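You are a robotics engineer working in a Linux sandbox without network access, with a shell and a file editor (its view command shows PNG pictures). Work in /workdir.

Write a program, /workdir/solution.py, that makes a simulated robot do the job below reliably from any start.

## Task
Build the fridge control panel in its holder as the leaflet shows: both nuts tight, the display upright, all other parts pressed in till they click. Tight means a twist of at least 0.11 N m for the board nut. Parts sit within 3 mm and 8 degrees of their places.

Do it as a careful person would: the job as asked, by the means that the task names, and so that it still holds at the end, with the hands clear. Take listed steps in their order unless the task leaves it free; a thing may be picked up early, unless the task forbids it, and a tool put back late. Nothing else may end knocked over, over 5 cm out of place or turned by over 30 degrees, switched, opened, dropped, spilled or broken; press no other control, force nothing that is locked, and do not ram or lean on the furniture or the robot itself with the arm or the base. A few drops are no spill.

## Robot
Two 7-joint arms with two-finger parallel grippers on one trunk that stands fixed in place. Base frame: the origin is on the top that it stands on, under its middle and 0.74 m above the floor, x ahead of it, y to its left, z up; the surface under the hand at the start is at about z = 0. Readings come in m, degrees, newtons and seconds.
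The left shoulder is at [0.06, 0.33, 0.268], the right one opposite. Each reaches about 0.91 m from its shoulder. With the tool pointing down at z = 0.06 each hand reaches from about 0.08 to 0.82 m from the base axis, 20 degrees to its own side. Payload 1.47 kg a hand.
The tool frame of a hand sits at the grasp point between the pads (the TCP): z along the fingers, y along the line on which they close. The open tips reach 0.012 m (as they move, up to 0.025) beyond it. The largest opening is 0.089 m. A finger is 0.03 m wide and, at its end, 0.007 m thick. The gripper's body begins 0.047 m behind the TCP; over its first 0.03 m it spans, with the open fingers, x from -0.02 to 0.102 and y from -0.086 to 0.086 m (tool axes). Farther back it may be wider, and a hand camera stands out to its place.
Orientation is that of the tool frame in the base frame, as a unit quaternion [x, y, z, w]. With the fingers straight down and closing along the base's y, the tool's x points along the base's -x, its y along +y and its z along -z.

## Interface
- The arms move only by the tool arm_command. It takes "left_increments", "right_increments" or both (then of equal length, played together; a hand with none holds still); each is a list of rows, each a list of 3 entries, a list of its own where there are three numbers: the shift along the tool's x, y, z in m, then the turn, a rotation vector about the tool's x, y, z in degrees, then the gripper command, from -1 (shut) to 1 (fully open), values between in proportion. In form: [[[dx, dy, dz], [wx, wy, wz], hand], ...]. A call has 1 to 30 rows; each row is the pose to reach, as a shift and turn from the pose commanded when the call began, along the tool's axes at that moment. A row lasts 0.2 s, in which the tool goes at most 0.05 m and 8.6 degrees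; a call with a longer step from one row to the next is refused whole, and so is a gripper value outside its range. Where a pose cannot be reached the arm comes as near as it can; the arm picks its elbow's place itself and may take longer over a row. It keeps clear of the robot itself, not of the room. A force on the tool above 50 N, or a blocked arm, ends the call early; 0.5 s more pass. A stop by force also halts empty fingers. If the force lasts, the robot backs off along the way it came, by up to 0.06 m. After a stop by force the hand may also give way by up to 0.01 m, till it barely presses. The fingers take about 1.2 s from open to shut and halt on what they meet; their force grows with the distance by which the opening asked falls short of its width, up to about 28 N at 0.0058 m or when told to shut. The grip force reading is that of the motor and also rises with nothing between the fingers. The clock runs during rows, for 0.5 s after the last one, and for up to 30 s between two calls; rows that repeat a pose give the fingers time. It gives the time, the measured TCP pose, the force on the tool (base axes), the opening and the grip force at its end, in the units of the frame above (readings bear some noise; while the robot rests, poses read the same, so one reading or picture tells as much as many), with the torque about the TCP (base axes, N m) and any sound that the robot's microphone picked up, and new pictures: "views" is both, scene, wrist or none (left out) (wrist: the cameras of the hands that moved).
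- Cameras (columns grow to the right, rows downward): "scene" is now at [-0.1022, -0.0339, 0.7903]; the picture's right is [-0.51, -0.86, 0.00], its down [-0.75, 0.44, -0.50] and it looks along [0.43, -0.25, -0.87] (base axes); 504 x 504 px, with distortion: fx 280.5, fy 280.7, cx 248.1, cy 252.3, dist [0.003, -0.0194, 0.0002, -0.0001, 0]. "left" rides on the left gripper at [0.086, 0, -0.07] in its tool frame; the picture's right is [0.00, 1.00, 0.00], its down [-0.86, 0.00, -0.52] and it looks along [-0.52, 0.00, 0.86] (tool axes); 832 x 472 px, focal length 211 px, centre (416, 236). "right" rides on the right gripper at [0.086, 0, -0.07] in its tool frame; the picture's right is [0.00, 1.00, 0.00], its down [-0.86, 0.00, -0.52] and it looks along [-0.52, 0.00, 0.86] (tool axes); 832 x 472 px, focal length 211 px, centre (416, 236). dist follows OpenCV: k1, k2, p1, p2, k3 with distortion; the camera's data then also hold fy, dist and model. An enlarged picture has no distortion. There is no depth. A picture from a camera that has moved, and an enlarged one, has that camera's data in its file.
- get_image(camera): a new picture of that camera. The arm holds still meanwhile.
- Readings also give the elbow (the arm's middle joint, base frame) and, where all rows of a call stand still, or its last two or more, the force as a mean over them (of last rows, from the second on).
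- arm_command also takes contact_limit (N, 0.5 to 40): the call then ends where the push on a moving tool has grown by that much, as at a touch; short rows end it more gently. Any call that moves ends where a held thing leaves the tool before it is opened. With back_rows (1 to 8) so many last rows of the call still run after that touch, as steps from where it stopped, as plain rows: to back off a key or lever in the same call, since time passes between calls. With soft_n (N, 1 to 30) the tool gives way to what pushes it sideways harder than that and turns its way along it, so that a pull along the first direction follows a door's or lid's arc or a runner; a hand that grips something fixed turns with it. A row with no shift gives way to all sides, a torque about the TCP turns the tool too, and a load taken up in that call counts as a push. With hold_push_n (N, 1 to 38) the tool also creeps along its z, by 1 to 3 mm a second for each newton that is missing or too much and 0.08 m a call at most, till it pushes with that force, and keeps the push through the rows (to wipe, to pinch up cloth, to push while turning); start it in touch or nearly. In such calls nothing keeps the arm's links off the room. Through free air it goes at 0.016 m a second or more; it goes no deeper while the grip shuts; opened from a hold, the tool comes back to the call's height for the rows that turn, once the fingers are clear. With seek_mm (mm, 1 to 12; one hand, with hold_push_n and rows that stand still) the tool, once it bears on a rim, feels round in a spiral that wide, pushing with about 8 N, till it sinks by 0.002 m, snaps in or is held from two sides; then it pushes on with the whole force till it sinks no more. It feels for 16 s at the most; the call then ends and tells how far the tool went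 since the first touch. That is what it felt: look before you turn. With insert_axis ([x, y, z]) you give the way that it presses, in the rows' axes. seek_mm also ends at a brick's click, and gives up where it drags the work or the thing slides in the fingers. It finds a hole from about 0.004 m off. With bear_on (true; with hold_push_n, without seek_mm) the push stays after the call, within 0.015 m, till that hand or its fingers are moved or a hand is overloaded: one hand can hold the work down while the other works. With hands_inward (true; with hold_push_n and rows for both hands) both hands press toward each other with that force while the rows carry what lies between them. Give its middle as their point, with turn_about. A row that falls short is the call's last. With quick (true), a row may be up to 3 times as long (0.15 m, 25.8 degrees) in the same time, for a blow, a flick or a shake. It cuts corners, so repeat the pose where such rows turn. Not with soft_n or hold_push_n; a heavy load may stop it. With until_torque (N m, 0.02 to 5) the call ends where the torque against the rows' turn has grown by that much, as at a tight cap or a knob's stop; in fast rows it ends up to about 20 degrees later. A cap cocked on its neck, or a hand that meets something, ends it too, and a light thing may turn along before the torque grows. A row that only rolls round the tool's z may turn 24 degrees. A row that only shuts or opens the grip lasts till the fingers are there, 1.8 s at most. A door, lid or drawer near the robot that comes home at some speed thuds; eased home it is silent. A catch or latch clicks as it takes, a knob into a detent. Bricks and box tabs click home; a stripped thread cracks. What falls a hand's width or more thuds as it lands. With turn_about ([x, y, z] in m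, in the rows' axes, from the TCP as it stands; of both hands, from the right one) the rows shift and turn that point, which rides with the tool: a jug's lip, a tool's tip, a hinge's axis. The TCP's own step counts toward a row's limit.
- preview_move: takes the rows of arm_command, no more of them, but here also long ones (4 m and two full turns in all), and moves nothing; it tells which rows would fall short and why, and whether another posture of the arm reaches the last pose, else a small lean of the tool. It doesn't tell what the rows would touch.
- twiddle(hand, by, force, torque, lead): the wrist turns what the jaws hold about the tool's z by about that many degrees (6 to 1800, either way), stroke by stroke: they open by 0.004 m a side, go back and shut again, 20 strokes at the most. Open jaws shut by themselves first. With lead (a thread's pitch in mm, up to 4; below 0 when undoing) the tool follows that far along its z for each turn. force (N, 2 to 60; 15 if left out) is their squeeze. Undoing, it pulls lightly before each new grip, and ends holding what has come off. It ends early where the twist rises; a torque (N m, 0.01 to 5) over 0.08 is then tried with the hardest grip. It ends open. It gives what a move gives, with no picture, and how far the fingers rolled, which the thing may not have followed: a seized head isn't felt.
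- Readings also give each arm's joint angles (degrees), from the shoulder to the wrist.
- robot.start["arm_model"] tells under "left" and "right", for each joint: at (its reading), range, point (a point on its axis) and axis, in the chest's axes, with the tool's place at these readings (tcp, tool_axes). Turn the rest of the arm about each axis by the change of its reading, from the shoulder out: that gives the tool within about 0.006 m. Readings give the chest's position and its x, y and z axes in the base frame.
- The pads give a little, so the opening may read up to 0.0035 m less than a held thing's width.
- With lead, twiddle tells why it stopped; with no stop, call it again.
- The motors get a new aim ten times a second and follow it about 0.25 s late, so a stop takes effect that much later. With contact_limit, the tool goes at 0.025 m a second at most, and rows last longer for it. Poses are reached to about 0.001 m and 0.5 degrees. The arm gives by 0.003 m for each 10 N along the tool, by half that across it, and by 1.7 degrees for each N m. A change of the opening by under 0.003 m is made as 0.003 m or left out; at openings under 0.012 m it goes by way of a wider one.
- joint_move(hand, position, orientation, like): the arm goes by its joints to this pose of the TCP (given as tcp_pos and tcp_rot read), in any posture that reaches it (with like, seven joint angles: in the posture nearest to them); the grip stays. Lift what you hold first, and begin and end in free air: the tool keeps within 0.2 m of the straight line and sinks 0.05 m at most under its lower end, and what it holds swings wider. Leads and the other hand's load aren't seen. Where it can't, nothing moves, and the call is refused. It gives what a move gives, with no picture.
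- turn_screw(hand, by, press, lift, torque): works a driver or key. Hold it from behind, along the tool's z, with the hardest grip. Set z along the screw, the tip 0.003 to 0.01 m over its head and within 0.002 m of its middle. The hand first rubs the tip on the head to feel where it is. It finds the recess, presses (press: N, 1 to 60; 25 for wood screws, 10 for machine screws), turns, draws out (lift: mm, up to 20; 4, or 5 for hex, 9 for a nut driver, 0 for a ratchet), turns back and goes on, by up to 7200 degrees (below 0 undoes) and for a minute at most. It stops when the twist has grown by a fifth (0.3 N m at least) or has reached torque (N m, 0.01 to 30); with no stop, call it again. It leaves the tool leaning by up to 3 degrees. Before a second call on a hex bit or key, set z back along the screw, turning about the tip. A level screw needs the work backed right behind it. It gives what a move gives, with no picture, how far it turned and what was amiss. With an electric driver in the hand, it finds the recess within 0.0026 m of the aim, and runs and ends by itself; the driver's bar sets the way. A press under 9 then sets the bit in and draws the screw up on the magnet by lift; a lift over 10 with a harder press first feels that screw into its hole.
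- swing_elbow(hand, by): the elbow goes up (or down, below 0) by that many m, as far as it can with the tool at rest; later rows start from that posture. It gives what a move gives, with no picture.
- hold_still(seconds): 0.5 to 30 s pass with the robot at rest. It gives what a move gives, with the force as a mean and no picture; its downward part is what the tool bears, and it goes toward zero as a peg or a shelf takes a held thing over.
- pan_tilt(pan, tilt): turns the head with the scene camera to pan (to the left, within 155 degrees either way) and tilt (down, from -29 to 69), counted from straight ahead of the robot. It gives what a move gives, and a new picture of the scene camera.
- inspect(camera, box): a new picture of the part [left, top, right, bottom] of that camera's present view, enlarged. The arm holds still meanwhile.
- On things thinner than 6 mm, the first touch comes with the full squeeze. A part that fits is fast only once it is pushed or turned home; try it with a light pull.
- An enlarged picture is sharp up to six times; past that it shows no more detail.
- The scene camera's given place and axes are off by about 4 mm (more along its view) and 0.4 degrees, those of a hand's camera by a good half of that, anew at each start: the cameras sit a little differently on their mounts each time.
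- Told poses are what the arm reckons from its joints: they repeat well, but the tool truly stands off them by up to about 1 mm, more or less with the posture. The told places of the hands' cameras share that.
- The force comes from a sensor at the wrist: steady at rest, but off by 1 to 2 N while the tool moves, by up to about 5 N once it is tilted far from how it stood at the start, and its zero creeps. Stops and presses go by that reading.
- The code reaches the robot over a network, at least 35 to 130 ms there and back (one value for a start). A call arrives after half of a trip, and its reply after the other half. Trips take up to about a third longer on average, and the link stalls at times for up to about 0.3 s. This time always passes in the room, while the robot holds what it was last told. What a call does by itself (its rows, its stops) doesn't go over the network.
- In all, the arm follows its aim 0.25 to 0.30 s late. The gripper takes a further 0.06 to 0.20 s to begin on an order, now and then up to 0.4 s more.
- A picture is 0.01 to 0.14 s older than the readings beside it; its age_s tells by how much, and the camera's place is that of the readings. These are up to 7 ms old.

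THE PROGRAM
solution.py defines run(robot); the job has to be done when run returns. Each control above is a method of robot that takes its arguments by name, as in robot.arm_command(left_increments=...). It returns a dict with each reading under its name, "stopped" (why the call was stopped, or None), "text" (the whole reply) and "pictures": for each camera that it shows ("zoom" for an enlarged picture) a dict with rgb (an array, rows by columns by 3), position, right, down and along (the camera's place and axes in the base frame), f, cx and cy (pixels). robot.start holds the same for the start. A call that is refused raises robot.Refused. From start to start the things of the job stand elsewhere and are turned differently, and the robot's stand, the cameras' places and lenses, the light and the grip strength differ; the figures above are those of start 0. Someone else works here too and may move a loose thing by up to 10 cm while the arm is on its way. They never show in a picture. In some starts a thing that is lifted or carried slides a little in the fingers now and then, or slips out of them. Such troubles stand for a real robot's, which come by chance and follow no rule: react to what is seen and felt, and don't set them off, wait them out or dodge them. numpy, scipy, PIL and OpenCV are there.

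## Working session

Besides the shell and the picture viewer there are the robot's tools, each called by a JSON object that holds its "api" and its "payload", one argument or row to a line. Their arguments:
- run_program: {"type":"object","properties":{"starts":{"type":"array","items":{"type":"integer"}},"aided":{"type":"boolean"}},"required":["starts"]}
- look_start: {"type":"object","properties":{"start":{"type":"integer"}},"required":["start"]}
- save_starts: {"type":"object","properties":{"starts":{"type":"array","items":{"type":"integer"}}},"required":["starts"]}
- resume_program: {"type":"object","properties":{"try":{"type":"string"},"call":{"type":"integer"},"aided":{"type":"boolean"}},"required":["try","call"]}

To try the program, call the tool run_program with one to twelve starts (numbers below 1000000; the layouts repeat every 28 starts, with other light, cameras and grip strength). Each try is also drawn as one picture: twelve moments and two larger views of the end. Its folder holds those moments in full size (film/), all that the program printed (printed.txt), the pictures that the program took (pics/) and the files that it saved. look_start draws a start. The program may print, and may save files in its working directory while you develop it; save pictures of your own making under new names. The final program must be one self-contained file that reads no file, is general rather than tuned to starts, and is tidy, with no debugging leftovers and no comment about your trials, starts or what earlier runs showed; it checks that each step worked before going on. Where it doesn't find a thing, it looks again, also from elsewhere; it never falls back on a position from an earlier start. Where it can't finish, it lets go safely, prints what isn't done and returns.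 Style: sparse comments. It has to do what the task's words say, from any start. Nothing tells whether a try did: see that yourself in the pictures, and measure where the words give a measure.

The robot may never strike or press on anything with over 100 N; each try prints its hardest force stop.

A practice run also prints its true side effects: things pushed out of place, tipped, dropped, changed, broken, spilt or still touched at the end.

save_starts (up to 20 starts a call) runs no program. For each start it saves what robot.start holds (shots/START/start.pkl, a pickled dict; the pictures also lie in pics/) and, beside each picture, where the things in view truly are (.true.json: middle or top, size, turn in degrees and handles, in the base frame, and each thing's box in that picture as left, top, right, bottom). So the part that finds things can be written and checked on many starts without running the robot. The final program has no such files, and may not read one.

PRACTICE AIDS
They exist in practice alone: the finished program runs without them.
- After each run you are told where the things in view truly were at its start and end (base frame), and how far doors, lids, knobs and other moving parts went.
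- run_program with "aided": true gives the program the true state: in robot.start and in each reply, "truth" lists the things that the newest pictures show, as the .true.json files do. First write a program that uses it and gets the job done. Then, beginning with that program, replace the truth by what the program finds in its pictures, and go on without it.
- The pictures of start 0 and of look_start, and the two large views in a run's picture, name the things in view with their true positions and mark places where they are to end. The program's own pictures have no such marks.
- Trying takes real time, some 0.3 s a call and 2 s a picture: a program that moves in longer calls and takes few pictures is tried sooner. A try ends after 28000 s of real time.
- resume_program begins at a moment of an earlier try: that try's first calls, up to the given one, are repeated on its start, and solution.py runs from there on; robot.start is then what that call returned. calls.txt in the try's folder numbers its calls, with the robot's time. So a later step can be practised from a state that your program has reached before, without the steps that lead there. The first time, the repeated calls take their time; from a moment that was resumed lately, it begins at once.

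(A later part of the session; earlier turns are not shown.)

{"api": "run_program", "payload": {
  "starts": [113,114,116,118,124,128,130,132,133,139,163,129],
  "aided": true
}}

```text
start 113: the program ran to its end; ended at 1274 s after 786 calls; force stops 0; side effects: none; picture: runs/032_start113/film.png
truly, at the start (base frame, m): circuit board middle [0.106, -0.027, 0.013], turned 87.0 degrees; board nut middle [0.242, 0.005, 0.006], turned 70.0 degrees; board nut middle [0.292, -0.432, 0.006], turned -172.0 degrees; fuse middle [0.387, 0.01, 0.015], turned -90.0 degrees; relay middle [0.524, 0.032, 0.009], turned 113.0 degrees; buzzer middle [0.369, -0.16, 0.009], turned 164.0 degrees; number display middle [0.469, -0.419, 0.009], turned 106.0 degrees; panel cover middle [0.472, -0.181, 0.017], turned -92.0 degrees; orange key cap middle [0.256, -0.345, 0.008], turned -3.0 degrees; blue key cap middle [0.342, -0.396, 0.008], turned 110.0 degrees; green key cap middle [0.4, -0.407, 0.008], turned 31.0 degrees; fuse rest middle [0.388, 0.01, 0.007], turned -90.0 degrees; leaflet middle [0.633, -0.223, 0.133], turned -93.0 degrees; panel back plate middle [0.315, -0.165, 0.026], turned -90.0 degrees; dishcloth middle [0.391, 0.224, 0.016], its own corners [[0.37, 0.205, 0.001], [0.388, 0.119, 0.009], [0.335, 0.232, 0.035], [0.481, 0.317, 0.001]], 32% lying open; board rest middle [0.174, -0.216, 0.006], turned -85.0 degrees
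truly, at the end (base frame, m): circuit board middle [0.317, -0.165, 0.039], turned -90.0 degrees; board nut middle [0.316, -0.304, 0.034], turned -162.0 degrees; fuse middle [0.317, -0.067, 0.038], turned -90.0 degrees; relay middle [0.317, -0.103, 0.038], turned 90.0 degrees; buzzer middle [0.317, -0.133, 0.038], turned -179.0 degrees; number display middle [0.317, -0.177, 0.038], turned -90.0 degrees; panel cover middle [0.316, -0.166, 0.035], turned -90.0 degrees; orange key cap middle [0.317, -0.217, 0.054], turned 169.0 degrees; blue key cap middle [0.317, -0.243, 0.054], turned 140.0 degrees; green key cap middle [0.317, -0.269, 0.054], turned 75.0 degrees; scouring block middle [0.265, 0.346, 0.039], turned 0.0 degrees; mist bottle middle [0.265, 0.417, 0.056], turned -90.0 degrees; dishcloth middle [0.391, 0.224, 0.016], its own corners [[0.37, 0.205, 0.001], [0.388, 0.119, 0.009], [0.335, 0.232, 0.035], [0.481, 0.317, 0.001]], 32% lying open; drip cup middle [0.265, 0.488, 0.022], turned -90.0 degrees; teal cleaning caddy middle [0.425, 0.477, 0.023], turned -90.0 degrees
The panel is built.

start 114: the program ran to its end; ended at 1104 s after 719 calls; force stops 0; side effects: none; picture: runs/032_start114/film.png
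truly, at the start (base frame, m): circuit board middle [0.225, -0.253, 0.025], turned 92.0 degrees; board nut middle [0.369, 0.01, 0.006], turned 131.0 degrees; board nut middle [0.252, -0.092, 0.006], turned 125.0 degrees; fuse middle [0.409, -0.081, 0.015], turned -97.0 degrees; relay middle [0.155, 0.063, 0.009], turned -92.0 degrees; buzzer middle [0.387, -0.413, 0.009], turned 80.0 degrees; number display middle [0.178, -0.008, 0.009], turned 71.0 degrees; panel cover middle [0.476, -0.212, 0.017], turned -88.0 degrees; orange key cap middle [0.393, -0.222, 0.008], turned 107.0 degrees; blue key cap middle [0.411, -0.494, 0.008], turned 9.0 degrees; green key cap middle [0.151, -0.196, 0.008], turned 111.0 degrees; board rest middle [0.213, -0.23, 0.006], turned -91.0 degrees; panel back plate middle [0.315, -0.215, 0.026], turned -90.0 degrees; fuse rest middle [0.409, -0.081, 0.007], turned -97.0 degrees; dishcloth middle [0.391, 0.174, 0.016], its own corners [[0.37, 0.156, 0.001], [0.388, 0.069, 0.009], [0.335, 0.182, 0.035], [0.481, 0.267, 0.001]], 32% lying open; leaflet middle [0.645, -0.255, 0.133], turned -84.0 degrees
truly, at the end (base frame, m): circuit board middle [0.316, -0.215, 0.039], turned -90.0 degrees; board nut middle [0.316, -0.076, 0.034], turned 109.0 degrees; board nut middle [0.316, -0.352, 0.034], turned 28.0 degrees; fuse middle [0.316, -0.117, 0.038], turned -90.0 degrees; buzzer middle [0.316, -0.183, 0.038], turned 50.0 degrees; number display middle [0.316, -0.227, 0.038], turned -90.0 degrees; panel cover middle [0.316, -0.214, 0.035], turned -90.0 degrees; orange key cap middle [0.315, -0.267, 0.054], turned 93.0 degrees; blue key cap middle [0.315, -0.293, 0.054], turned 54.0 degrees; green key cap middle [0.315, -0.319, 0.054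], turned -173.0 degrees; mist bottle middle [0.265, 0.367, 0.056], turned -90.0 degrees; scouring block middle [0.265, 0.296, 0.039], turned 0.0 degrees; drip cup middle [0.265, 0.438, 0.022], turned -90.0 degrees; teal cleaning caddy middle [0.425, 0.427, 0.023], turned -90.0 degrees; dishcloth middle [0.391, 0.174, 0.016], its own corners [[0.37, 0.156, 0.001], [0.388, 0.069, 0.009], [0.335, 0.182, 0.035], [0.481, 0.267, 0.001]], 32% lying open
The panel is built.

start 116: the program ran to its end; ended at 1540 s after 952 calls; force stops 0; side effects: none; picture: runs/032_start116/film.png
truly, at the start (base frame, m): circuit board middle [0.211, -0.189, 0.025], turned 91.0 degrees; board nut middle [0.412, 0.1, 0.006], turned 15.0 degrees; board nut middle [0.407, -0.312, 0.006], turned -53.0 degrees; fuse middle [0.292, 0.07, 0.015], turned -120.0 degrees; relay middle [0.412, -0.175, 0.009], turned 162.0 degrees; buzzer middle [0.136, -0.147, 0.009], turned 64.0 degrees; number display middle [0.467, -0.381, 0.009], turned -25.0 degrees; panel cover middle [0.489, -0.169, 0.017], turned -90.0 degrees; orange key cap middle [0.146, -0.255, 0.008], turned 166.0 degrees; blue key cap middle [0.247, -0.411, 0.008], turned -97.0 degrees; green key cap middle [0.274, -0.367, 0.008], turned 64.0 degrees; panel back plate middle [0.315, -0.165, 0.026], turned -90.0 degrees; leaflet middle [0.637, -0.144, 0.133], turned -91.0 degrees; board rest middle [0.221, -0.202, 0.006], turned -87.0 degrees; fuse rest middle [0.292, 0.07, 0.007], turned -120.0 degrees; dishcloth middle [0.391, 0.224, 0.016], its own corners [[0.37, 0.205, 0.001], [0.388, 0.119, 0.009], [0.335, 0.232, 0.035], [0.481, 0.317, 0.001]], 32% lying open
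truly, at the end (base frame, m): circuit board middle [0.316, -0.165, 0.039], turned -90.0 degrees; board nut middle [0.316, -0.027, 0.034], turned -4.0 degrees; board nut middle [0.316, -0.303, 0.034], turned -58.0 degrees; fuse middle [0.316, -0.066, 0.038], turned 90.0 degrees; relay middle [0.316, -0.103, 0.038], turned 179.0 degrees; number display middle [0.316, -0.177, 0.038], turned -90.0 degrees; panel cover middle [0.316, -0.165, 0.035], turned -90.0 degrees; orange key cap middle [0.316, -0.217, 0.054], turned -177.0 degrees; blue key cap middle [0.316, -0.243, 0.054], turned -52.0 degrees; green key cap middle [0.315, -0.269, 0.054], turned 79.0 degrees; scouring block middle [0.265, 0.346, 0.039], turned 0.0 degrees; mist bottle middle [0.265, 0.417, 0.056], turned -90.0 degrees; dishcloth middle [0.391, 0.224, 0.016], its own corners [[0.37, 0.205, 0.001], [0.388, 0.119, 0.009], [0.335, 0.232, 0.035], [0.481, 0.317, 0.001]], 32% lying open; drip cup middle [0.265, 0.488, 0.022], turned -90.0 degrees; teal cleaning caddy middle [0.425, 0.477, 0.023], turned -90.0 degrees
The panel is built.

start 118: the program ran to its end; ended at 1159 s after 735 calls; force stops 0; side effects: none; picture: runs/032_start118/film.png
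truly, at the start (base frame, m): circuit board middle [0.206, -0.202, 0.025], turned -93.0 degrees; board nut middle [0.343, 0.073, 0.006], turned -178.0 degrees; board nut middle [0.397, -0.254, 0.006], turned 67.0 degrees; fuse middle [0.399, -0.004, 0.015], turned -97.0 degrees; relay middle [0.301, 0.118, 0.009], turned -88.0 degrees; buzzer middle [0.413, -0.438, 0.009], turned -105.0 degrees; number display middle [0.217, 0.0, 0.009], turned -179.0 degrees; panel cover middle [0.48, -0.165, 0.017], turned -90.0 degrees; orange key cap middle [0.279, -0.449, 0.008], turned -87.0 degrees; green key cap middle [0.382, -0.121, 0.008], turned 115.0 degrees; fuse rest middle [0.399, -0.004, 0.007], turned -97.0 degrees; leaflet middle [0.646, -0.198, 0.133], turned -85.0 degrees; panel back plate middle [0.315, -0.165, 0.026], turned -90.0 degrees; board rest middle [0.206, -0.202, 0.006], turned -93.0 degrees; dishcloth middle [0.391, 0.224, 0.016], its own corners [[0.37, 0.206, 0.001], [0.388, 0.119, 0.009], [0.335, 0.232, 0.035], [0.481, 0.317, 0.001]], 32% lying open
truly, at the end (base frame, m): circuit board middle [0.316, -0.165, 0.039], turned -90.0 degrees; board nut middle [0.316, -0.026, 0.034], turned 162.0 degrees; board nut middle [0.316, -0.302, 0.034], turned 65.0 degrees; fuse middle [0.316, -0.067, 0.038], turned -90.0 degrees; relay middle [0.316, -0.103, 0.038], turned -90.0 degrees; buzzer middle [0.316, -0.133, 0.038], turned -44.0 degrees; number display middle [0.316, -0.177, 0.038], turned -90.0 degrees; panel cover middle [0.316, -0.164, 0.035], turned -90.0 degrees; orange key cap middle [0.316, -0.217, 0.054], turned -27.0 degrees; blue key cap middle [0.317, -0.243, 0.054], turned 159.0 degrees; green key cap middle [0.317, -0.269,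 0.054], turned 40.0 degrees; scouring block middle [0.265, 0.346, 0.039], turned 0.0 degrees; mist bottle middle [0.265, 0.417, 0.056], turned -90.0 degrees; dishcloth middle [0.391, 0.224, 0.016], its own corners [[0.37, 0.206, 0.001], [0.388, 0.119, 0.009], [0.335, 0.232, 0.035], [0.481, 0.317, 0.001]], 32% lying open; drip cup middle [0.265, 0.488, 0.022], turned -90.0 degrees; teal cleaning caddy middle [0.425, 0.477, 0.023], turned -90.0 degrees
The panel is built.

start 124: the program ran to its end; ended at 1170 s after 710 calls; force stops 0; side effects: none; picture: runs/032_start124/film.png
truly, at the start (base frame, m): circuit board middle [0.152, -0.141, 0.025], turned 87.0 degrees; board nut middle [0.454, 0.096, 0.006], turned 175.0 degrees; board nut middle [0.204, -0.393, 0.006], turned 59.0 degrees; fuse middle [0.397, -0.019, 0.015], turned -84.0 degrees; relay middle [0.225, 0.068, 0.009], turned 139.0 degrees; buzzer middle [0.353, 0.089, 0.009], turned -18.0 degrees; number display middle [0.393, -0.206, 0.009], turned 93.0 degrees; panel cover middle [0.487, -0.149, 0.017], turned -91.0 degrees; orange key cap middle [0.426, -0.402, 0.008], turned 147.0 degrees; blue key cap middle [0.241, -0.313, 0.008], turned -103.0 degrees; green key cap middle [0.386, -0.386, 0.008], turned 158.0 degrees; leaflet middle [0.643, -0.17, 0.133], turned -93.0 degrees; fuse rest middle [0.397, -0.019, 0.007], turned -84.0 degrees; panel back plate middle [0.315, -0.165, 0.026], turned -90.0 degrees; board rest middle [0.172, -0.197, 0.006], turned -88.0 degrees; dishcloth middle [0.391, 0.224, 0.016], its own corners [[0.37, 0.206, 0.001], [0.388, 0.119, 0.009], [0.335, 0.232, 0.035], [0.481, 0.317, 0.001]], 32% lying open
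truly, at the end (base frame, m): circuit board middle [0.316, -0.164, 0.039], turned -90.0 degrees; board nut middle [0.316, -0.026, 0.034], turned 170.0 degrees; fuse middle [0.316, -0.065, 0.038], turned -90.0 degrees; buzzer middle [0.316, -0.132, 0.038], turned -33.0 degrees; number display middle [0.316, -0.176, 0.038], turned -90.0 degrees; panel cover middle [0.316, -0.164, 0.035], turned -90.0 degrees; orange key cap middle [0.316, -0.216, 0.054], turned 86.0 degrees; blue key cap middle [0.316, -0.242, 0.054], turned -58.0 degrees; green key cap middle [0.315, -0.268, 0.054], turned 158.0 degrees; scouring block middle [0.265, 0.346, 0.039], turned 0.0 degrees; mist bottle middle [0.265, 0.417, 0.056], turned -90.0 degrees; dishcloth middle [0.391, 0.224, 0.016], its own corners [[0.37, 0.206, 0.001], [0.388, 0.119, 0.009], [0.335, 0.232, 0.035], [0.481, 0.317, 0.001]], 32% lying open; drip cup middle [0.265, 0.488, 0.022], turned -90.0 degrees; teal cleaning caddy middle [0.425, 0.477, 0.023], turned -90.0 degrees
The panel is built.

start 128: the program ran to its end; ended at 1312 s after 877 calls; force stops 0; side effects: none; picture: runs/032_start128/film.png
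truly, at the start (base frame, m): circuit board middle [0.224, -0.036, 0.019], turned -98.0 degrees; board nut middle [0.129, -0.066, 0.006], turned 148.0 degrees; board nut middle [0.153, -0.259, 0.006], turned -23.0 degrees; fuse middle [0.389, -0.14, 0.015], turned -88.0 degrees; relay middle [0.242, -0.441, 0.009], turned -102.0 degrees; number display middle [0.424, 0.026, 0.009], turned -126.0 degrees; panel cover middle [0.483, -0.245, 0.017], turned -94.0 degrees; orange key cap middle [0.231, -0.479, 0.008], turned 26.0 degrees; green key cap middle [0.427, -0.461, 0.008], turned 154.0 degrees; fuse rest middle [0.389, -0.14, 0.007], turned -88.0 degrees; dishcloth middle [0.391, 0.174, 0.016], its own corners [[0.37, 0.155, 0.001], [0.388, 0.069, 0.009], [0.335, 0.182, 0.035], [0.481, 0.267, 0.001]], 32% lying open; leaflet middle [0.649, -0.206, 0.133], turned -90.0 degrees; panel back plate middle [0.315, -0.215, 0.026], turned -90.0 degrees; board rest middle [0.216, -0.281, 0.006], turned -91.0 degrees; scouring block middle [0.265, 0.296, 0.039], turned 0.0 degrees
truly, at the end (base frame, m): circuit board middle [0.316, -0.215, 0.039], turned -90.0 degrees; fuse middle [0.316, -0.117, 0.039], turned -90.0 degrees; number display middle [0.316, -0.227, 0.038], turned -90.0 degrees; panel cover middle [0.315, -0.214, 0.035], turned -90.0 degrees; orange key cap middle [0.316, -0.267, 0.054], turned 71.0 degrees; blue key cap middle [0.316, -0.293, 0.054], turned -110.0 degrees; green key cap middle [0.316, -0.319, 0.054], turned 94.0 degrees; mist bottle middle [0.265, 0.367, 0.056], turned -90.0 degrees; scouring block middle [0.265, 0.296, 0.039], turned 0.0 degrees; drip cup middle [0.265, 0.438, 0.022], turned -90.0 degrees; teal cleaning caddy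 middle [0.425, 0.427, 0.023], turned -90.0 degrees; dishcloth middle [0.391, 0.174, 0.016], its own corners [[0.37, 0.155, 0.001], [0.388, 0.069, 0.009], [0.335, 0.182, 0.035], [0.481, 0.267, 0.001]], 32% lying open
The panel is built.

start 130: the program ran to its end; ended at 1180 s after 773 calls; force stops 0; side effects: none; picture: runs/032_start130/film.png
truly, at the start (base frame, m): circuit board middle [0.222, -0.197, 0.025], turned -90.0 degrees; board nut middle [0.13, -0.163, 0.006], turned 98.0 degrees; board nut middle [0.418, -0.114, 0.006], turned -169.0 degrees; fuse middle [0.411, -0.019, 0.015], turned -79.0 degrees; relay middle [0.118, -0.107, 0.009], turned 51.0 degrees; buzzer middle [0.434, 0.042, 0.009], turned 79.0 degrees; number display middle [0.263, 0.064, 0.009], turned -101.0 degrees; panel cover middle [0.481, -0.299, 0.017], turned -87.0 degrees; orange key cap middle [0.356, -0.373, 0.008], turned -69.0 degrees; blue key cap middle [0.377, -0.422, 0.008], turned -166.0 degrees; green key cap middle [0.267, -0.385, 0.008], turned -7.0 degrees; fuse rest middle [0.412, -0.018, 0.007], turned -79.0 degrees; leaflet middle [0.637, -0.163, 0.133], turned -90.0 degrees; board rest middle [0.222, -0.197, 0.006], turned -90.0 degrees; panel back plate middle [0.315, -0.165, 0.026], turned -90.0 degrees; dishcloth middle [0.391, 0.224, 0.016], its own corners [[0.37, 0.205, 0.001], [0.388, 0.119, 0.009], [0.335, 0.232, 0.035], [0.481, 0.317, 0.001]], 32% lying open
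truly, at the end (base frame, m): circuit board middle [0.316, -0.165, 0.039], turned -90.0 degrees; board nut middle [0.316, -0.026, 0.034], turned -162.0 degrees; fuse middle [0.316, -0.067, 0.039], turned -90.0 degrees; buzzer middle [0.316, -0.133, 0.038], turned 5.0 degrees; number display middle [0.316, -0.177, 0.038], turned -90.0 degrees; panel cover middle [0.316, -0.164, 0.035], turned -90.0 degrees; orange key cap middle [0.316, -0.217, 0.054], turned -40.0 degrees; blue key cap middle [0.316, -0.243, 0.054], turned -135.0 degrees; green key cap middle [0.316, -0.269, 0.054], turned 8.0 degrees; scouring block middle [0.265, 0.346, 0.039], turned 0.0 degrees; mist bottle middle [0.265, 0.417, 0.056], turned -90.0 degrees; dishcloth middle [0.391, 0.224, 0.016], its own corners [[0.37, 0.205, 0.001], [0.388, 0.119, 0.009], [0.335, 0.232, 0.035], [0.481, 0.317, 0.001]], 32% lying open; drip cup middle [0.265, 0.488, 0.022], turned -90.0 degrees; teal cleaning caddy middle [0.425, 0.477, 0.023], turned -90.0 degrees
The panel is built.

start 132: the program ran to its end; ended at 1133 s after 756 calls; force stops 0; side effects: none; picture: runs/032_start132/film.png
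truly, at the start (base frame, m): circuit board middle [0.146, -0.042, 0.025], turned -94.0 degrees; board nut middle [0.423, 0.092, 0.006], turned -93.0 degrees; board nut middle [0.538, -0.334, 0.006], turned 88.0 degrees; fuse middle [0.405, 0.005, 0.015], turned -81.0 degrees; relay middle [0.506, 0.072, 0.009], turned -99.0 degrees; buzzer middle [0.39, -0.179, 0.009], turned -40.0 degrees; number display middle [0.277, 0.089, 0.009], turned 75.0 degrees; panel cover middle [0.501, -0.128, 0.017], turned -88.0 degrees; orange key cap middle [0.269, -0.375, 0.008], turned 13.0 degrees; blue key cap middle [0.524, -0.381, 0.008], turned 24.0 degrees; green key cap middle [0.223, -0.346, 0.008], turned 10.0 degrees; leaflet middle [0.653, -0.059, 0.133], turned -91.0 degrees; fuse rest middle [0.405, 0.005, 0.007], turned -81.0 degrees; panel back plate middle [0.315, -0.165, 0.026], turned -90.0 degrees; dishcloth middle [0.391, 0.224, 0.016], its own corners [[0.37, 0.206, 0.001], [0.388, 0.119, 0.009], [0.335, 0.232, 0.035], [0.481, 0.317, 0.001]], 32% lying open; board rest middle [0.198, -0.134, 0.006], turned -74.0 degrees
truly, at the end (base frame, m): circuit board middle [0.316, -0.165, 0.039], turned -90.0 degrees; board nut middle [0.316, -0.027, 0.034], turned -93.0 degrees; board nut middle [0.316, -0.303, 0.034], turned 99.0 degrees; fuse middle [0.316, -0.067, 0.038], turned -90.0 degrees; relay middle [0.316, -0.103, 0.038], turned -180.0 degrees; buzzer middle [0.316, -0.133, 0.038], turned -69.0 degrees; number display middle [0.316, -0.177, 0.038], turned -90.0 degrees; panel cover middle [0.316, -0.165, 0.035], turned -90.0 degrees; orange key cap middle [0.317, -0.217, 0.054], turned 44.0 degrees; blue key cap middle [0.317, -0.243, 0.054],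 turned 55.0 degrees; green key cap middle [0.317, -0.269, 0.054], turned -139.0 degrees; scouring block middle [0.265, 0.346, 0.039], turned 0.0 degrees; mist bottle middle [0.265, 0.417, 0.056], turned -90.0 degrees; dishcloth middle [0.391, 0.224, 0.016], its own corners [[0.37, 0.206, 0.001], [0.388, 0.119, 0.009], [0.335, 0.232, 0.035], [0.481, 0.317, 0.001]], 32% lying open; drip cup middle [0.265, 0.488, 0.022], turned -90.0 degrees; teal cleaning caddy middle [0.425, 0.477, 0.023], turned -90.0 degrees
The panel is built.

start 133: the program ran to its end; ended at 1541 s after 995 calls; force stops 0; side effects: none; picture: runs/032_start133/film.png
truly, at the start (base frame, m): circuit board middle [0.23, -0.215, 0.025], turned -91.0 degrees; board nut middle [0.244, -0.039, 0.006], turned 92.0 degrees; board nut middle [0.213, -0.501, 0.006], turned -7.0 degrees; fuse middle [0.455, -0.061, 0.015], turned -114.0 degrees; relay middle [0.315, 0.09, 0.009], turned 5.0 degrees; buzzer middle [0.387, -0.255, 0.009], turned 156.0 degrees; number display middle [0.104, -0.174, 0.009], turned 151.0 degrees; panel cover middle [0.478, -0.319, 0.017], turned -90.0 degrees; orange key cap middle [0.407, -0.38, 0.008], turned -31.0 degrees; blue key cap middle [0.417, -0.328, 0.008], turned 21.0 degrees; green key cap middle [0.242, -0.442, 0.008], turned 25.0 degrees; fuse rest middle [0.455, -0.061, 0.007], turned -114.0 degrees; panel back plate middle [0.315, -0.215, 0.026], turned -90.0 degrees; board rest middle [0.23, -0.215, 0.006], turned -91.0 degrees; leaflet middle [0.655, -0.275, 0.133], turned -89.0 degrees; dishcloth middle [0.391, 0.174, 0.016], its own corners [[0.37, 0.156, 0.001], [0.388, 0.069, 0.009], [0.335, 0.182, 0.035], [0.481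, 0.267, 0.001]], 32% lying open
truly, at the end (base frame, m): circuit board middle [0.317, -0.215, 0.039], turned -90.0 degrees; fuse middle [0.317, -0.117, 0.038], turned -90.0 degrees; relay middle [0.317, -0.153, 0.038], turned 0.0 degrees; buzzer middle [0.317, -0.183, 0.038], turned 144.0 degrees; number display middle [0.317, -0.227, 0.038], turned -90.0 degrees; panel cover middle [0.316, -0.214, 0.035], turned -90.0 degrees; orange key cap middle [0.317, -0.267, 0.054], turned -1.0 degrees; blue key cap middle [0.317, -0.293, 0.054], turned 36.0 degrees; green key cap middle [0.317, -0.319, 0.054], turned 42.0 degrees; mist bottle middle [0.265, 0.367, 0.056], turned -90.0 degrees; scouring block middle [0.265, 0.296, 0.039], turned 0.0 degrees; drip cup middle [0.265, 0.438, 0.022], turned -90.0 degrees; teal cleaning caddy middle [0.425, 0.427, 0.023], turned -90.0 degrees; dishcloth middle [0.391, 0.174, 0.016], its own corners [[0.37, 0.156, 0.001], [0.388, 0.069, 0.009], [0.335, 0.182, 0.035], [0.481, 0.267, 0.001]], 32% lying open
The panel is built.

start 139: the program ran to its end; ended at 1607 s after 928 calls; force stops 0; side effects: none; picture: runs/032_start139/film.png
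truly, at the start (base frame, m): circuit board middle [0.211, -0.052, 0.025], turned 92.0 degrees; board nut middle [0.4, -0.061, 0.006], turned -79.0 degrees; board nut middle [0.207, -0.284, 0.006], turned -121.0 degrees; fuse middle [0.405, 0.013, 0.015], turned -98.0 degrees; relay middle [0.386, 0.089, 0.009], turned 64.0 degrees; buzzer middle [0.069, -0.087, 0.009], turned 13.0 degrees; number display middle [0.399, -0.214, 0.009], turned 147.0 degrees; panel cover middle [0.483, -0.083, 0.017], turned -94.0 degrees; orange key cap middle [0.303, -0.46, 0.008], turned 78.0 degrees; blue key cap middle [0.247, -0.414, 0.008], turned -119.0 degrees; green key cap middle [0.203, -0.403, 0.008], turned -118.0 degrees; fuse rest middle [0.405, 0.013, 0.007], turned -98.0 degrees; panel back plate middle [0.315, -0.165, 0.026], turned -90.0 degrees; leaflet middle [0.648, -0.209, 0.133], turned -93.0 degrees; board rest middle [0.207, -0.134, 0.006], turned -88.0 degrees; dishcloth middle [0.391, 0.224, 0.016], its own corners [[0.37, 0.206, 0.001], [0.388, 0.119, 0.009], [0.335, 0.232, 0.035], [0.481, 0.317, 0.001]], 32% lying open
truly, at the end (base frame, m): circuit board middle [0.315, -0.165, 0.039], turned -90.0 degrees; board nut middle [0.316, -0.303, 0.034], turned -113.0 degrees; fuse middle [0.315, -0.066, 0.038], turned -90.0 degrees; relay middle [0.315, -0.103, 0.038], turned 91.0 degrees; number display middle [0.315, -0.177, 0.038], turned -90.0 degrees; panel cover middle [0.316, -0.165, 0.035], turned -90.0 degrees; orange key cap middle [0.315, -0.217, 0.054], turned 137.0 degrees; blue key cap middle [0.315, -0.243, 0.054], turned -61.0 degrees; green key cap middle [0.315, -0.269, 0.054], turned -28.0 degrees; scouring block middle [0.265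, 0.346, 0.039], turned 0.0 degrees; mist bottle middle [0.265, 0.417, 0.056], turned -90.0 degrees; dishcloth middle [0.391, 0.224, 0.016], its own corners [[0.37, 0.205, 0.001], [0.388, 0.119, 0.008], [0.334, 0.231, 0.035], [0.481, 0.317, 0.001]], 32% lying open; drip cup middle [0.265, 0.488, 0.022], turned -90.0 degrees; teal cleaning caddy middle [0.425, 0.477, 0.023], turned -90.0 degrees
The panel is built.

start 163: the program ran to its end; ended at 1635 s after 975 calls; force stops 0; side effects: none; picture: runs/032_start163/film.png
truly, at the start (base frame, m): circuit board middle [0.234, -0.181, 0.025], turned -90.0 degrees; board nut middle [0.103, -0.047, 0.006], turned -96.0 degrees; board nut middle [0.307, -0.425, 0.006], turned 19.0 degrees; fuse middle [0.324, 0.064, 0.015], turned -105.0 degrees; relay middle [0.223, 0.0, 0.009], turned 2.0 degrees; buzzer middle [0.201, 0.104, 0.009], turned -23.0 degrees; number display middle [0.406, -0.271, 0.009], turned -118.0 degrees; panel cover middle [0.487, -0.1, 0.017], turned -92.0 degrees; orange key cap middle [0.248, -0.418, 0.008], turned -149.0 degrees; blue key cap middle [0.179, -0.361, 0.008], turned 15.0 degrees; green key cap middle [0.09, -0.223, 0.008], turned 122.0 degrees; panel back plate middle [0.315, -0.165, 0.026], turned -90.0 degrees; fuse rest middle [0.325, 0.064, 0.007], turned -105.0 degrees; leaflet middle [0.648, -0.109, 0.133], turned -93.0 degrees; board rest middle [0.234, -0.181, 0.006], turned -90.0 degrees; dishcloth middle [0.391, 0.224, 0.016], its own corners [[0.37, 0.206, 0.001], [0.388, 0.119, 0.009], [0.335, 0.232, 0.035], [0.481, 0.317, 0.001]], 32% lying open
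truly, at the end (base frame, m): circuit board middle [0.317, -0.163, 0.039], turned -90.0 degrees; board nut middle [0.316, -0.026, 0.034], turned 91.0 degrees; fuse middle [0.317, -0.065, 0.038], turned -90.0 degrees; relay middle [0.317, -0.101, 0.038], turned 0.0 degrees; buzzer middle [0.317, -0.131, 0.038], turned -68.0 degrees; number display middle [0.317, -0.175, 0.038], turned -90.0 degrees; panel cover middle [0.316, -0.164, 0.035], turned -90.0 degrees; orange key cap middle [0.317, -0.215, 0.054], turned -89.0 degrees; blue key cap middle [0.317, -0.241, 0.054], turned 76.0 degrees; green key cap middle [0.317, -0.267, 0.054], turned -12.0 degrees; scouring block middle [0.265, 0.346, 0.039], turned 0.0 degrees; mist bottle middle [0.265, 0.417, 0.056], turned -90.0 degrees; dishcloth middle [0.391, 0.224, 0.016], its own corners [[0.37, 0.206, 0.001], [0.388, 0.119, 0.009], [0.335, 0.232, 0.035], [0.481, 0.317, 0.001]], 32% lying open; drip cup middle [0.265, 0.488, 0.022], turned -90.0 degrees; teal cleaning caddy middle [0.425, 0.477, 0.023], turned -90.0 degrees
The panel is built.

start 129: the program ran to its end; ended at 1232 s after 757 calls; force stops 0; side effects: none; picture: runs/032_start129/film.png
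truly, at the start (base frame, m): circuit board middle [0.215, -0.117, 0.025], turned -93.0 degrees; board nut middle [0.251, 0.119, 0.006], turned -163.0 degrees; board nut middle [0.205, -0.299, 0.006], turned -80.0 degrees; fuse middle [0.39, 0.044, 0.015], turned -91.0 degrees; relay middle [0.379, -0.072, 0.009], turned 118.0 degrees; buzzer middle [0.155, 0.081, 0.009], turned 110.0 degrees; number display middle [0.096, -0.229, 0.009], turned 66.0 degrees; panel cover middle [0.472, -0.136, 0.017], turned 88.0 degrees; orange key cap middle [0.241, -0.459, 0.008], turned 72.0 degrees; blue key cap middle [0.457, -0.406, 0.008], turned -37.0 degrees; green key cap middle [0.381, -0.473, 0.008], turned 67.0 degrees; fuse rest middle [0.391, 0.044, 0.007], turned -91.0 degrees; leaflet middle [0.631, -0.194, 0.133], turned -89.0 degrees; panel back plate middle [0.315, -0.165, 0.026], turned -90.0 degrees; dishcloth middle [0.391, 0.224, 0.016], its own corners [[0.37, 0.205, 0.001], [0.388, 0.119, 0.009], [0.335, 0.232, 0.035], [0.481, 0.317, 0.001]], 32% lying open; board rest middle [0.215, -0.117, 0.006], turned -93.0 degrees
truly, at the end (base frame, m): circuit board middle [0.316, -0.164, 0.039], turned -90.0 degrees; fuse middle [0.316, -0.065, 0.038], turned -90.0 degrees; relay middle [0.316, -0.102, 0.038], turned 180.0 degrees; number display middle [0.316, -0.176, 0.038], turned -90.0 degrees; panel cover middle [0.316, -0.164, 0.035], turned -90.0 degrees; orange key cap middle [0.315, -0.216, 0.054], turned 132.0 degrees; blue key cap middle [0.315, -0.242, 0.054], turned -7.0 degrees; green key cap middle [0.315, -0.268, 0.054], turned 37.0 degrees; scouring block middle [0.265, 0.346, 0.039], turned 0.0 degrees; mist bottle middle [0.265, 0.417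, 0.056], turned -90.0 degrees; dishcloth middle [0.391, 0.224, 0.016], its own corners [[0.37, 0.205, 0.001], [0.388, 0.119, 0.009], [0.335, 0.232, 0.035], [0.481, 0.317, 0.001]], 32% lying open; drip cup middle [0.265, 0.488, 0.022], turned -90.0 degrees; teal cleaning caddy middle [0.425, 0.477, 0.023], turned -90.0 degrees
The panel is built.
```

```bash
cd /workdir && mkdir -p keep/032 && cp -r src keep/032/ && ls src && wc -l src/* && for d in runs/032_start*; do echo "== $d"; grep -E "Trying again|REFUSED|STOP" $d/trace.txt | cut -c1-200; done
```

```text
00_head.py
10_fit.py
12_shapes.py
14_kinds.py
15_find.py
20_kinematics.py
25_space.py
30_arm.py
35_pilot.py
40_bench.py
50_handling.py
60_job.py
    94 src/00_head.py
   323 src/10_fit.py
   111 src/12_shapes.py
   127 src/14_kinds.py
   170 src/15_find.py
    94 src/20_kinematics.py
   197 src/25_space.py
   150 src/30_arm.py
   105 src/35_pilot.py
   206 src/40_bench.py
   286 src/50_handling.py
   321 src/60_job.py
  2184 total
== runs/032_start113
Trying again: the buzzer is not where it was seen.
 651 t1072 STOP arm_command stopped in row 3 (right hand): the held thing left the tool; the commanded pose is now the measured one
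Trying again: the orange cap is not in the fingers.
== runs/032_start114
  53 t80 REFUSED joint_move was refused: it found no way there; nothing moved
 676 t1057 REFUSED joint_move was refused: it found no way there; nothing moved
== runs/032_start116
  53 t91 STOP joint_move stopped (right hand): the held thing left the tool; the commanded pose is now the measured one
Trying again: the right arm was stopped on its way.
  83 t135 STOP joint_move stopped (right hand): the held thing left the tool; the commanded pose is now the measured one
Trying again: the right arm was stopped on its way.
 472 t816 REFUSED joint_move was refused: it found no way there; nothing moved
 696 t1139 STOP joint_move stopped (right hand): the held thing left the tool; the commanded pose is now the measured one
Trying again: the right arm was stopped on its way.
Trying again: the orange cap does not go into its place.
== runs/032_start118
Trying again: the display has moved.
== runs/032_start124
  51 t82 REFUSED joint_move was refused: it found no way there; nothing moved
== runs/032_start128
 776 t1201 REFUSED joint_move was refused: it found no way there; nothing moved
== runs/032_start129
  73 t106 REFUSED joint_move was refused: it found no way there; nothing moved
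Trying again: the relay is not where it was seen.
== runs/032_start130
== runs/032_start132
 732 t1106 REFUSED joint_move was refused: it found no way there; nothing moved
== runs/032_start133
  73 t115 STOP arm_command stopped in row 5 (right hand): the held thing left the tool; the commanded pose is now the measured one
Trying again: the nut is not in the fingers.
 110 t174 STOP arm_command stopped in row 7 (right hand): the held thing left the tool; the commanded pose is now the measured one
Trying again: the nut is not in the fingers.
Trying again: the buzzer does not click.
Trying again: the buzzer does not click.
Trying again: the buzzer does not click.
Trying again: the buzzer does not click.
== runs/032_start139
 242 t433 REFUSED joint_move was refused: it found no way there; nothing moved
 496 t878 STOP joint_move stopped (right hand): the held thing left the tool; the commanded pose is now the measured one
Trying again: the right arm was stopped on its way.
Trying again: the buzzer is not where it was seen.
Trying again: the buzzer does not click.
 610 t1110 REFUSED joint_move was refused: it found no way there; nothing moved
Trying again: the display is not where it was seen.
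== runs/032_start163
Trying again: the display is not where it was seen.
Trying again: the display has moved.
Trying again: the green cap does not go into its place.
```

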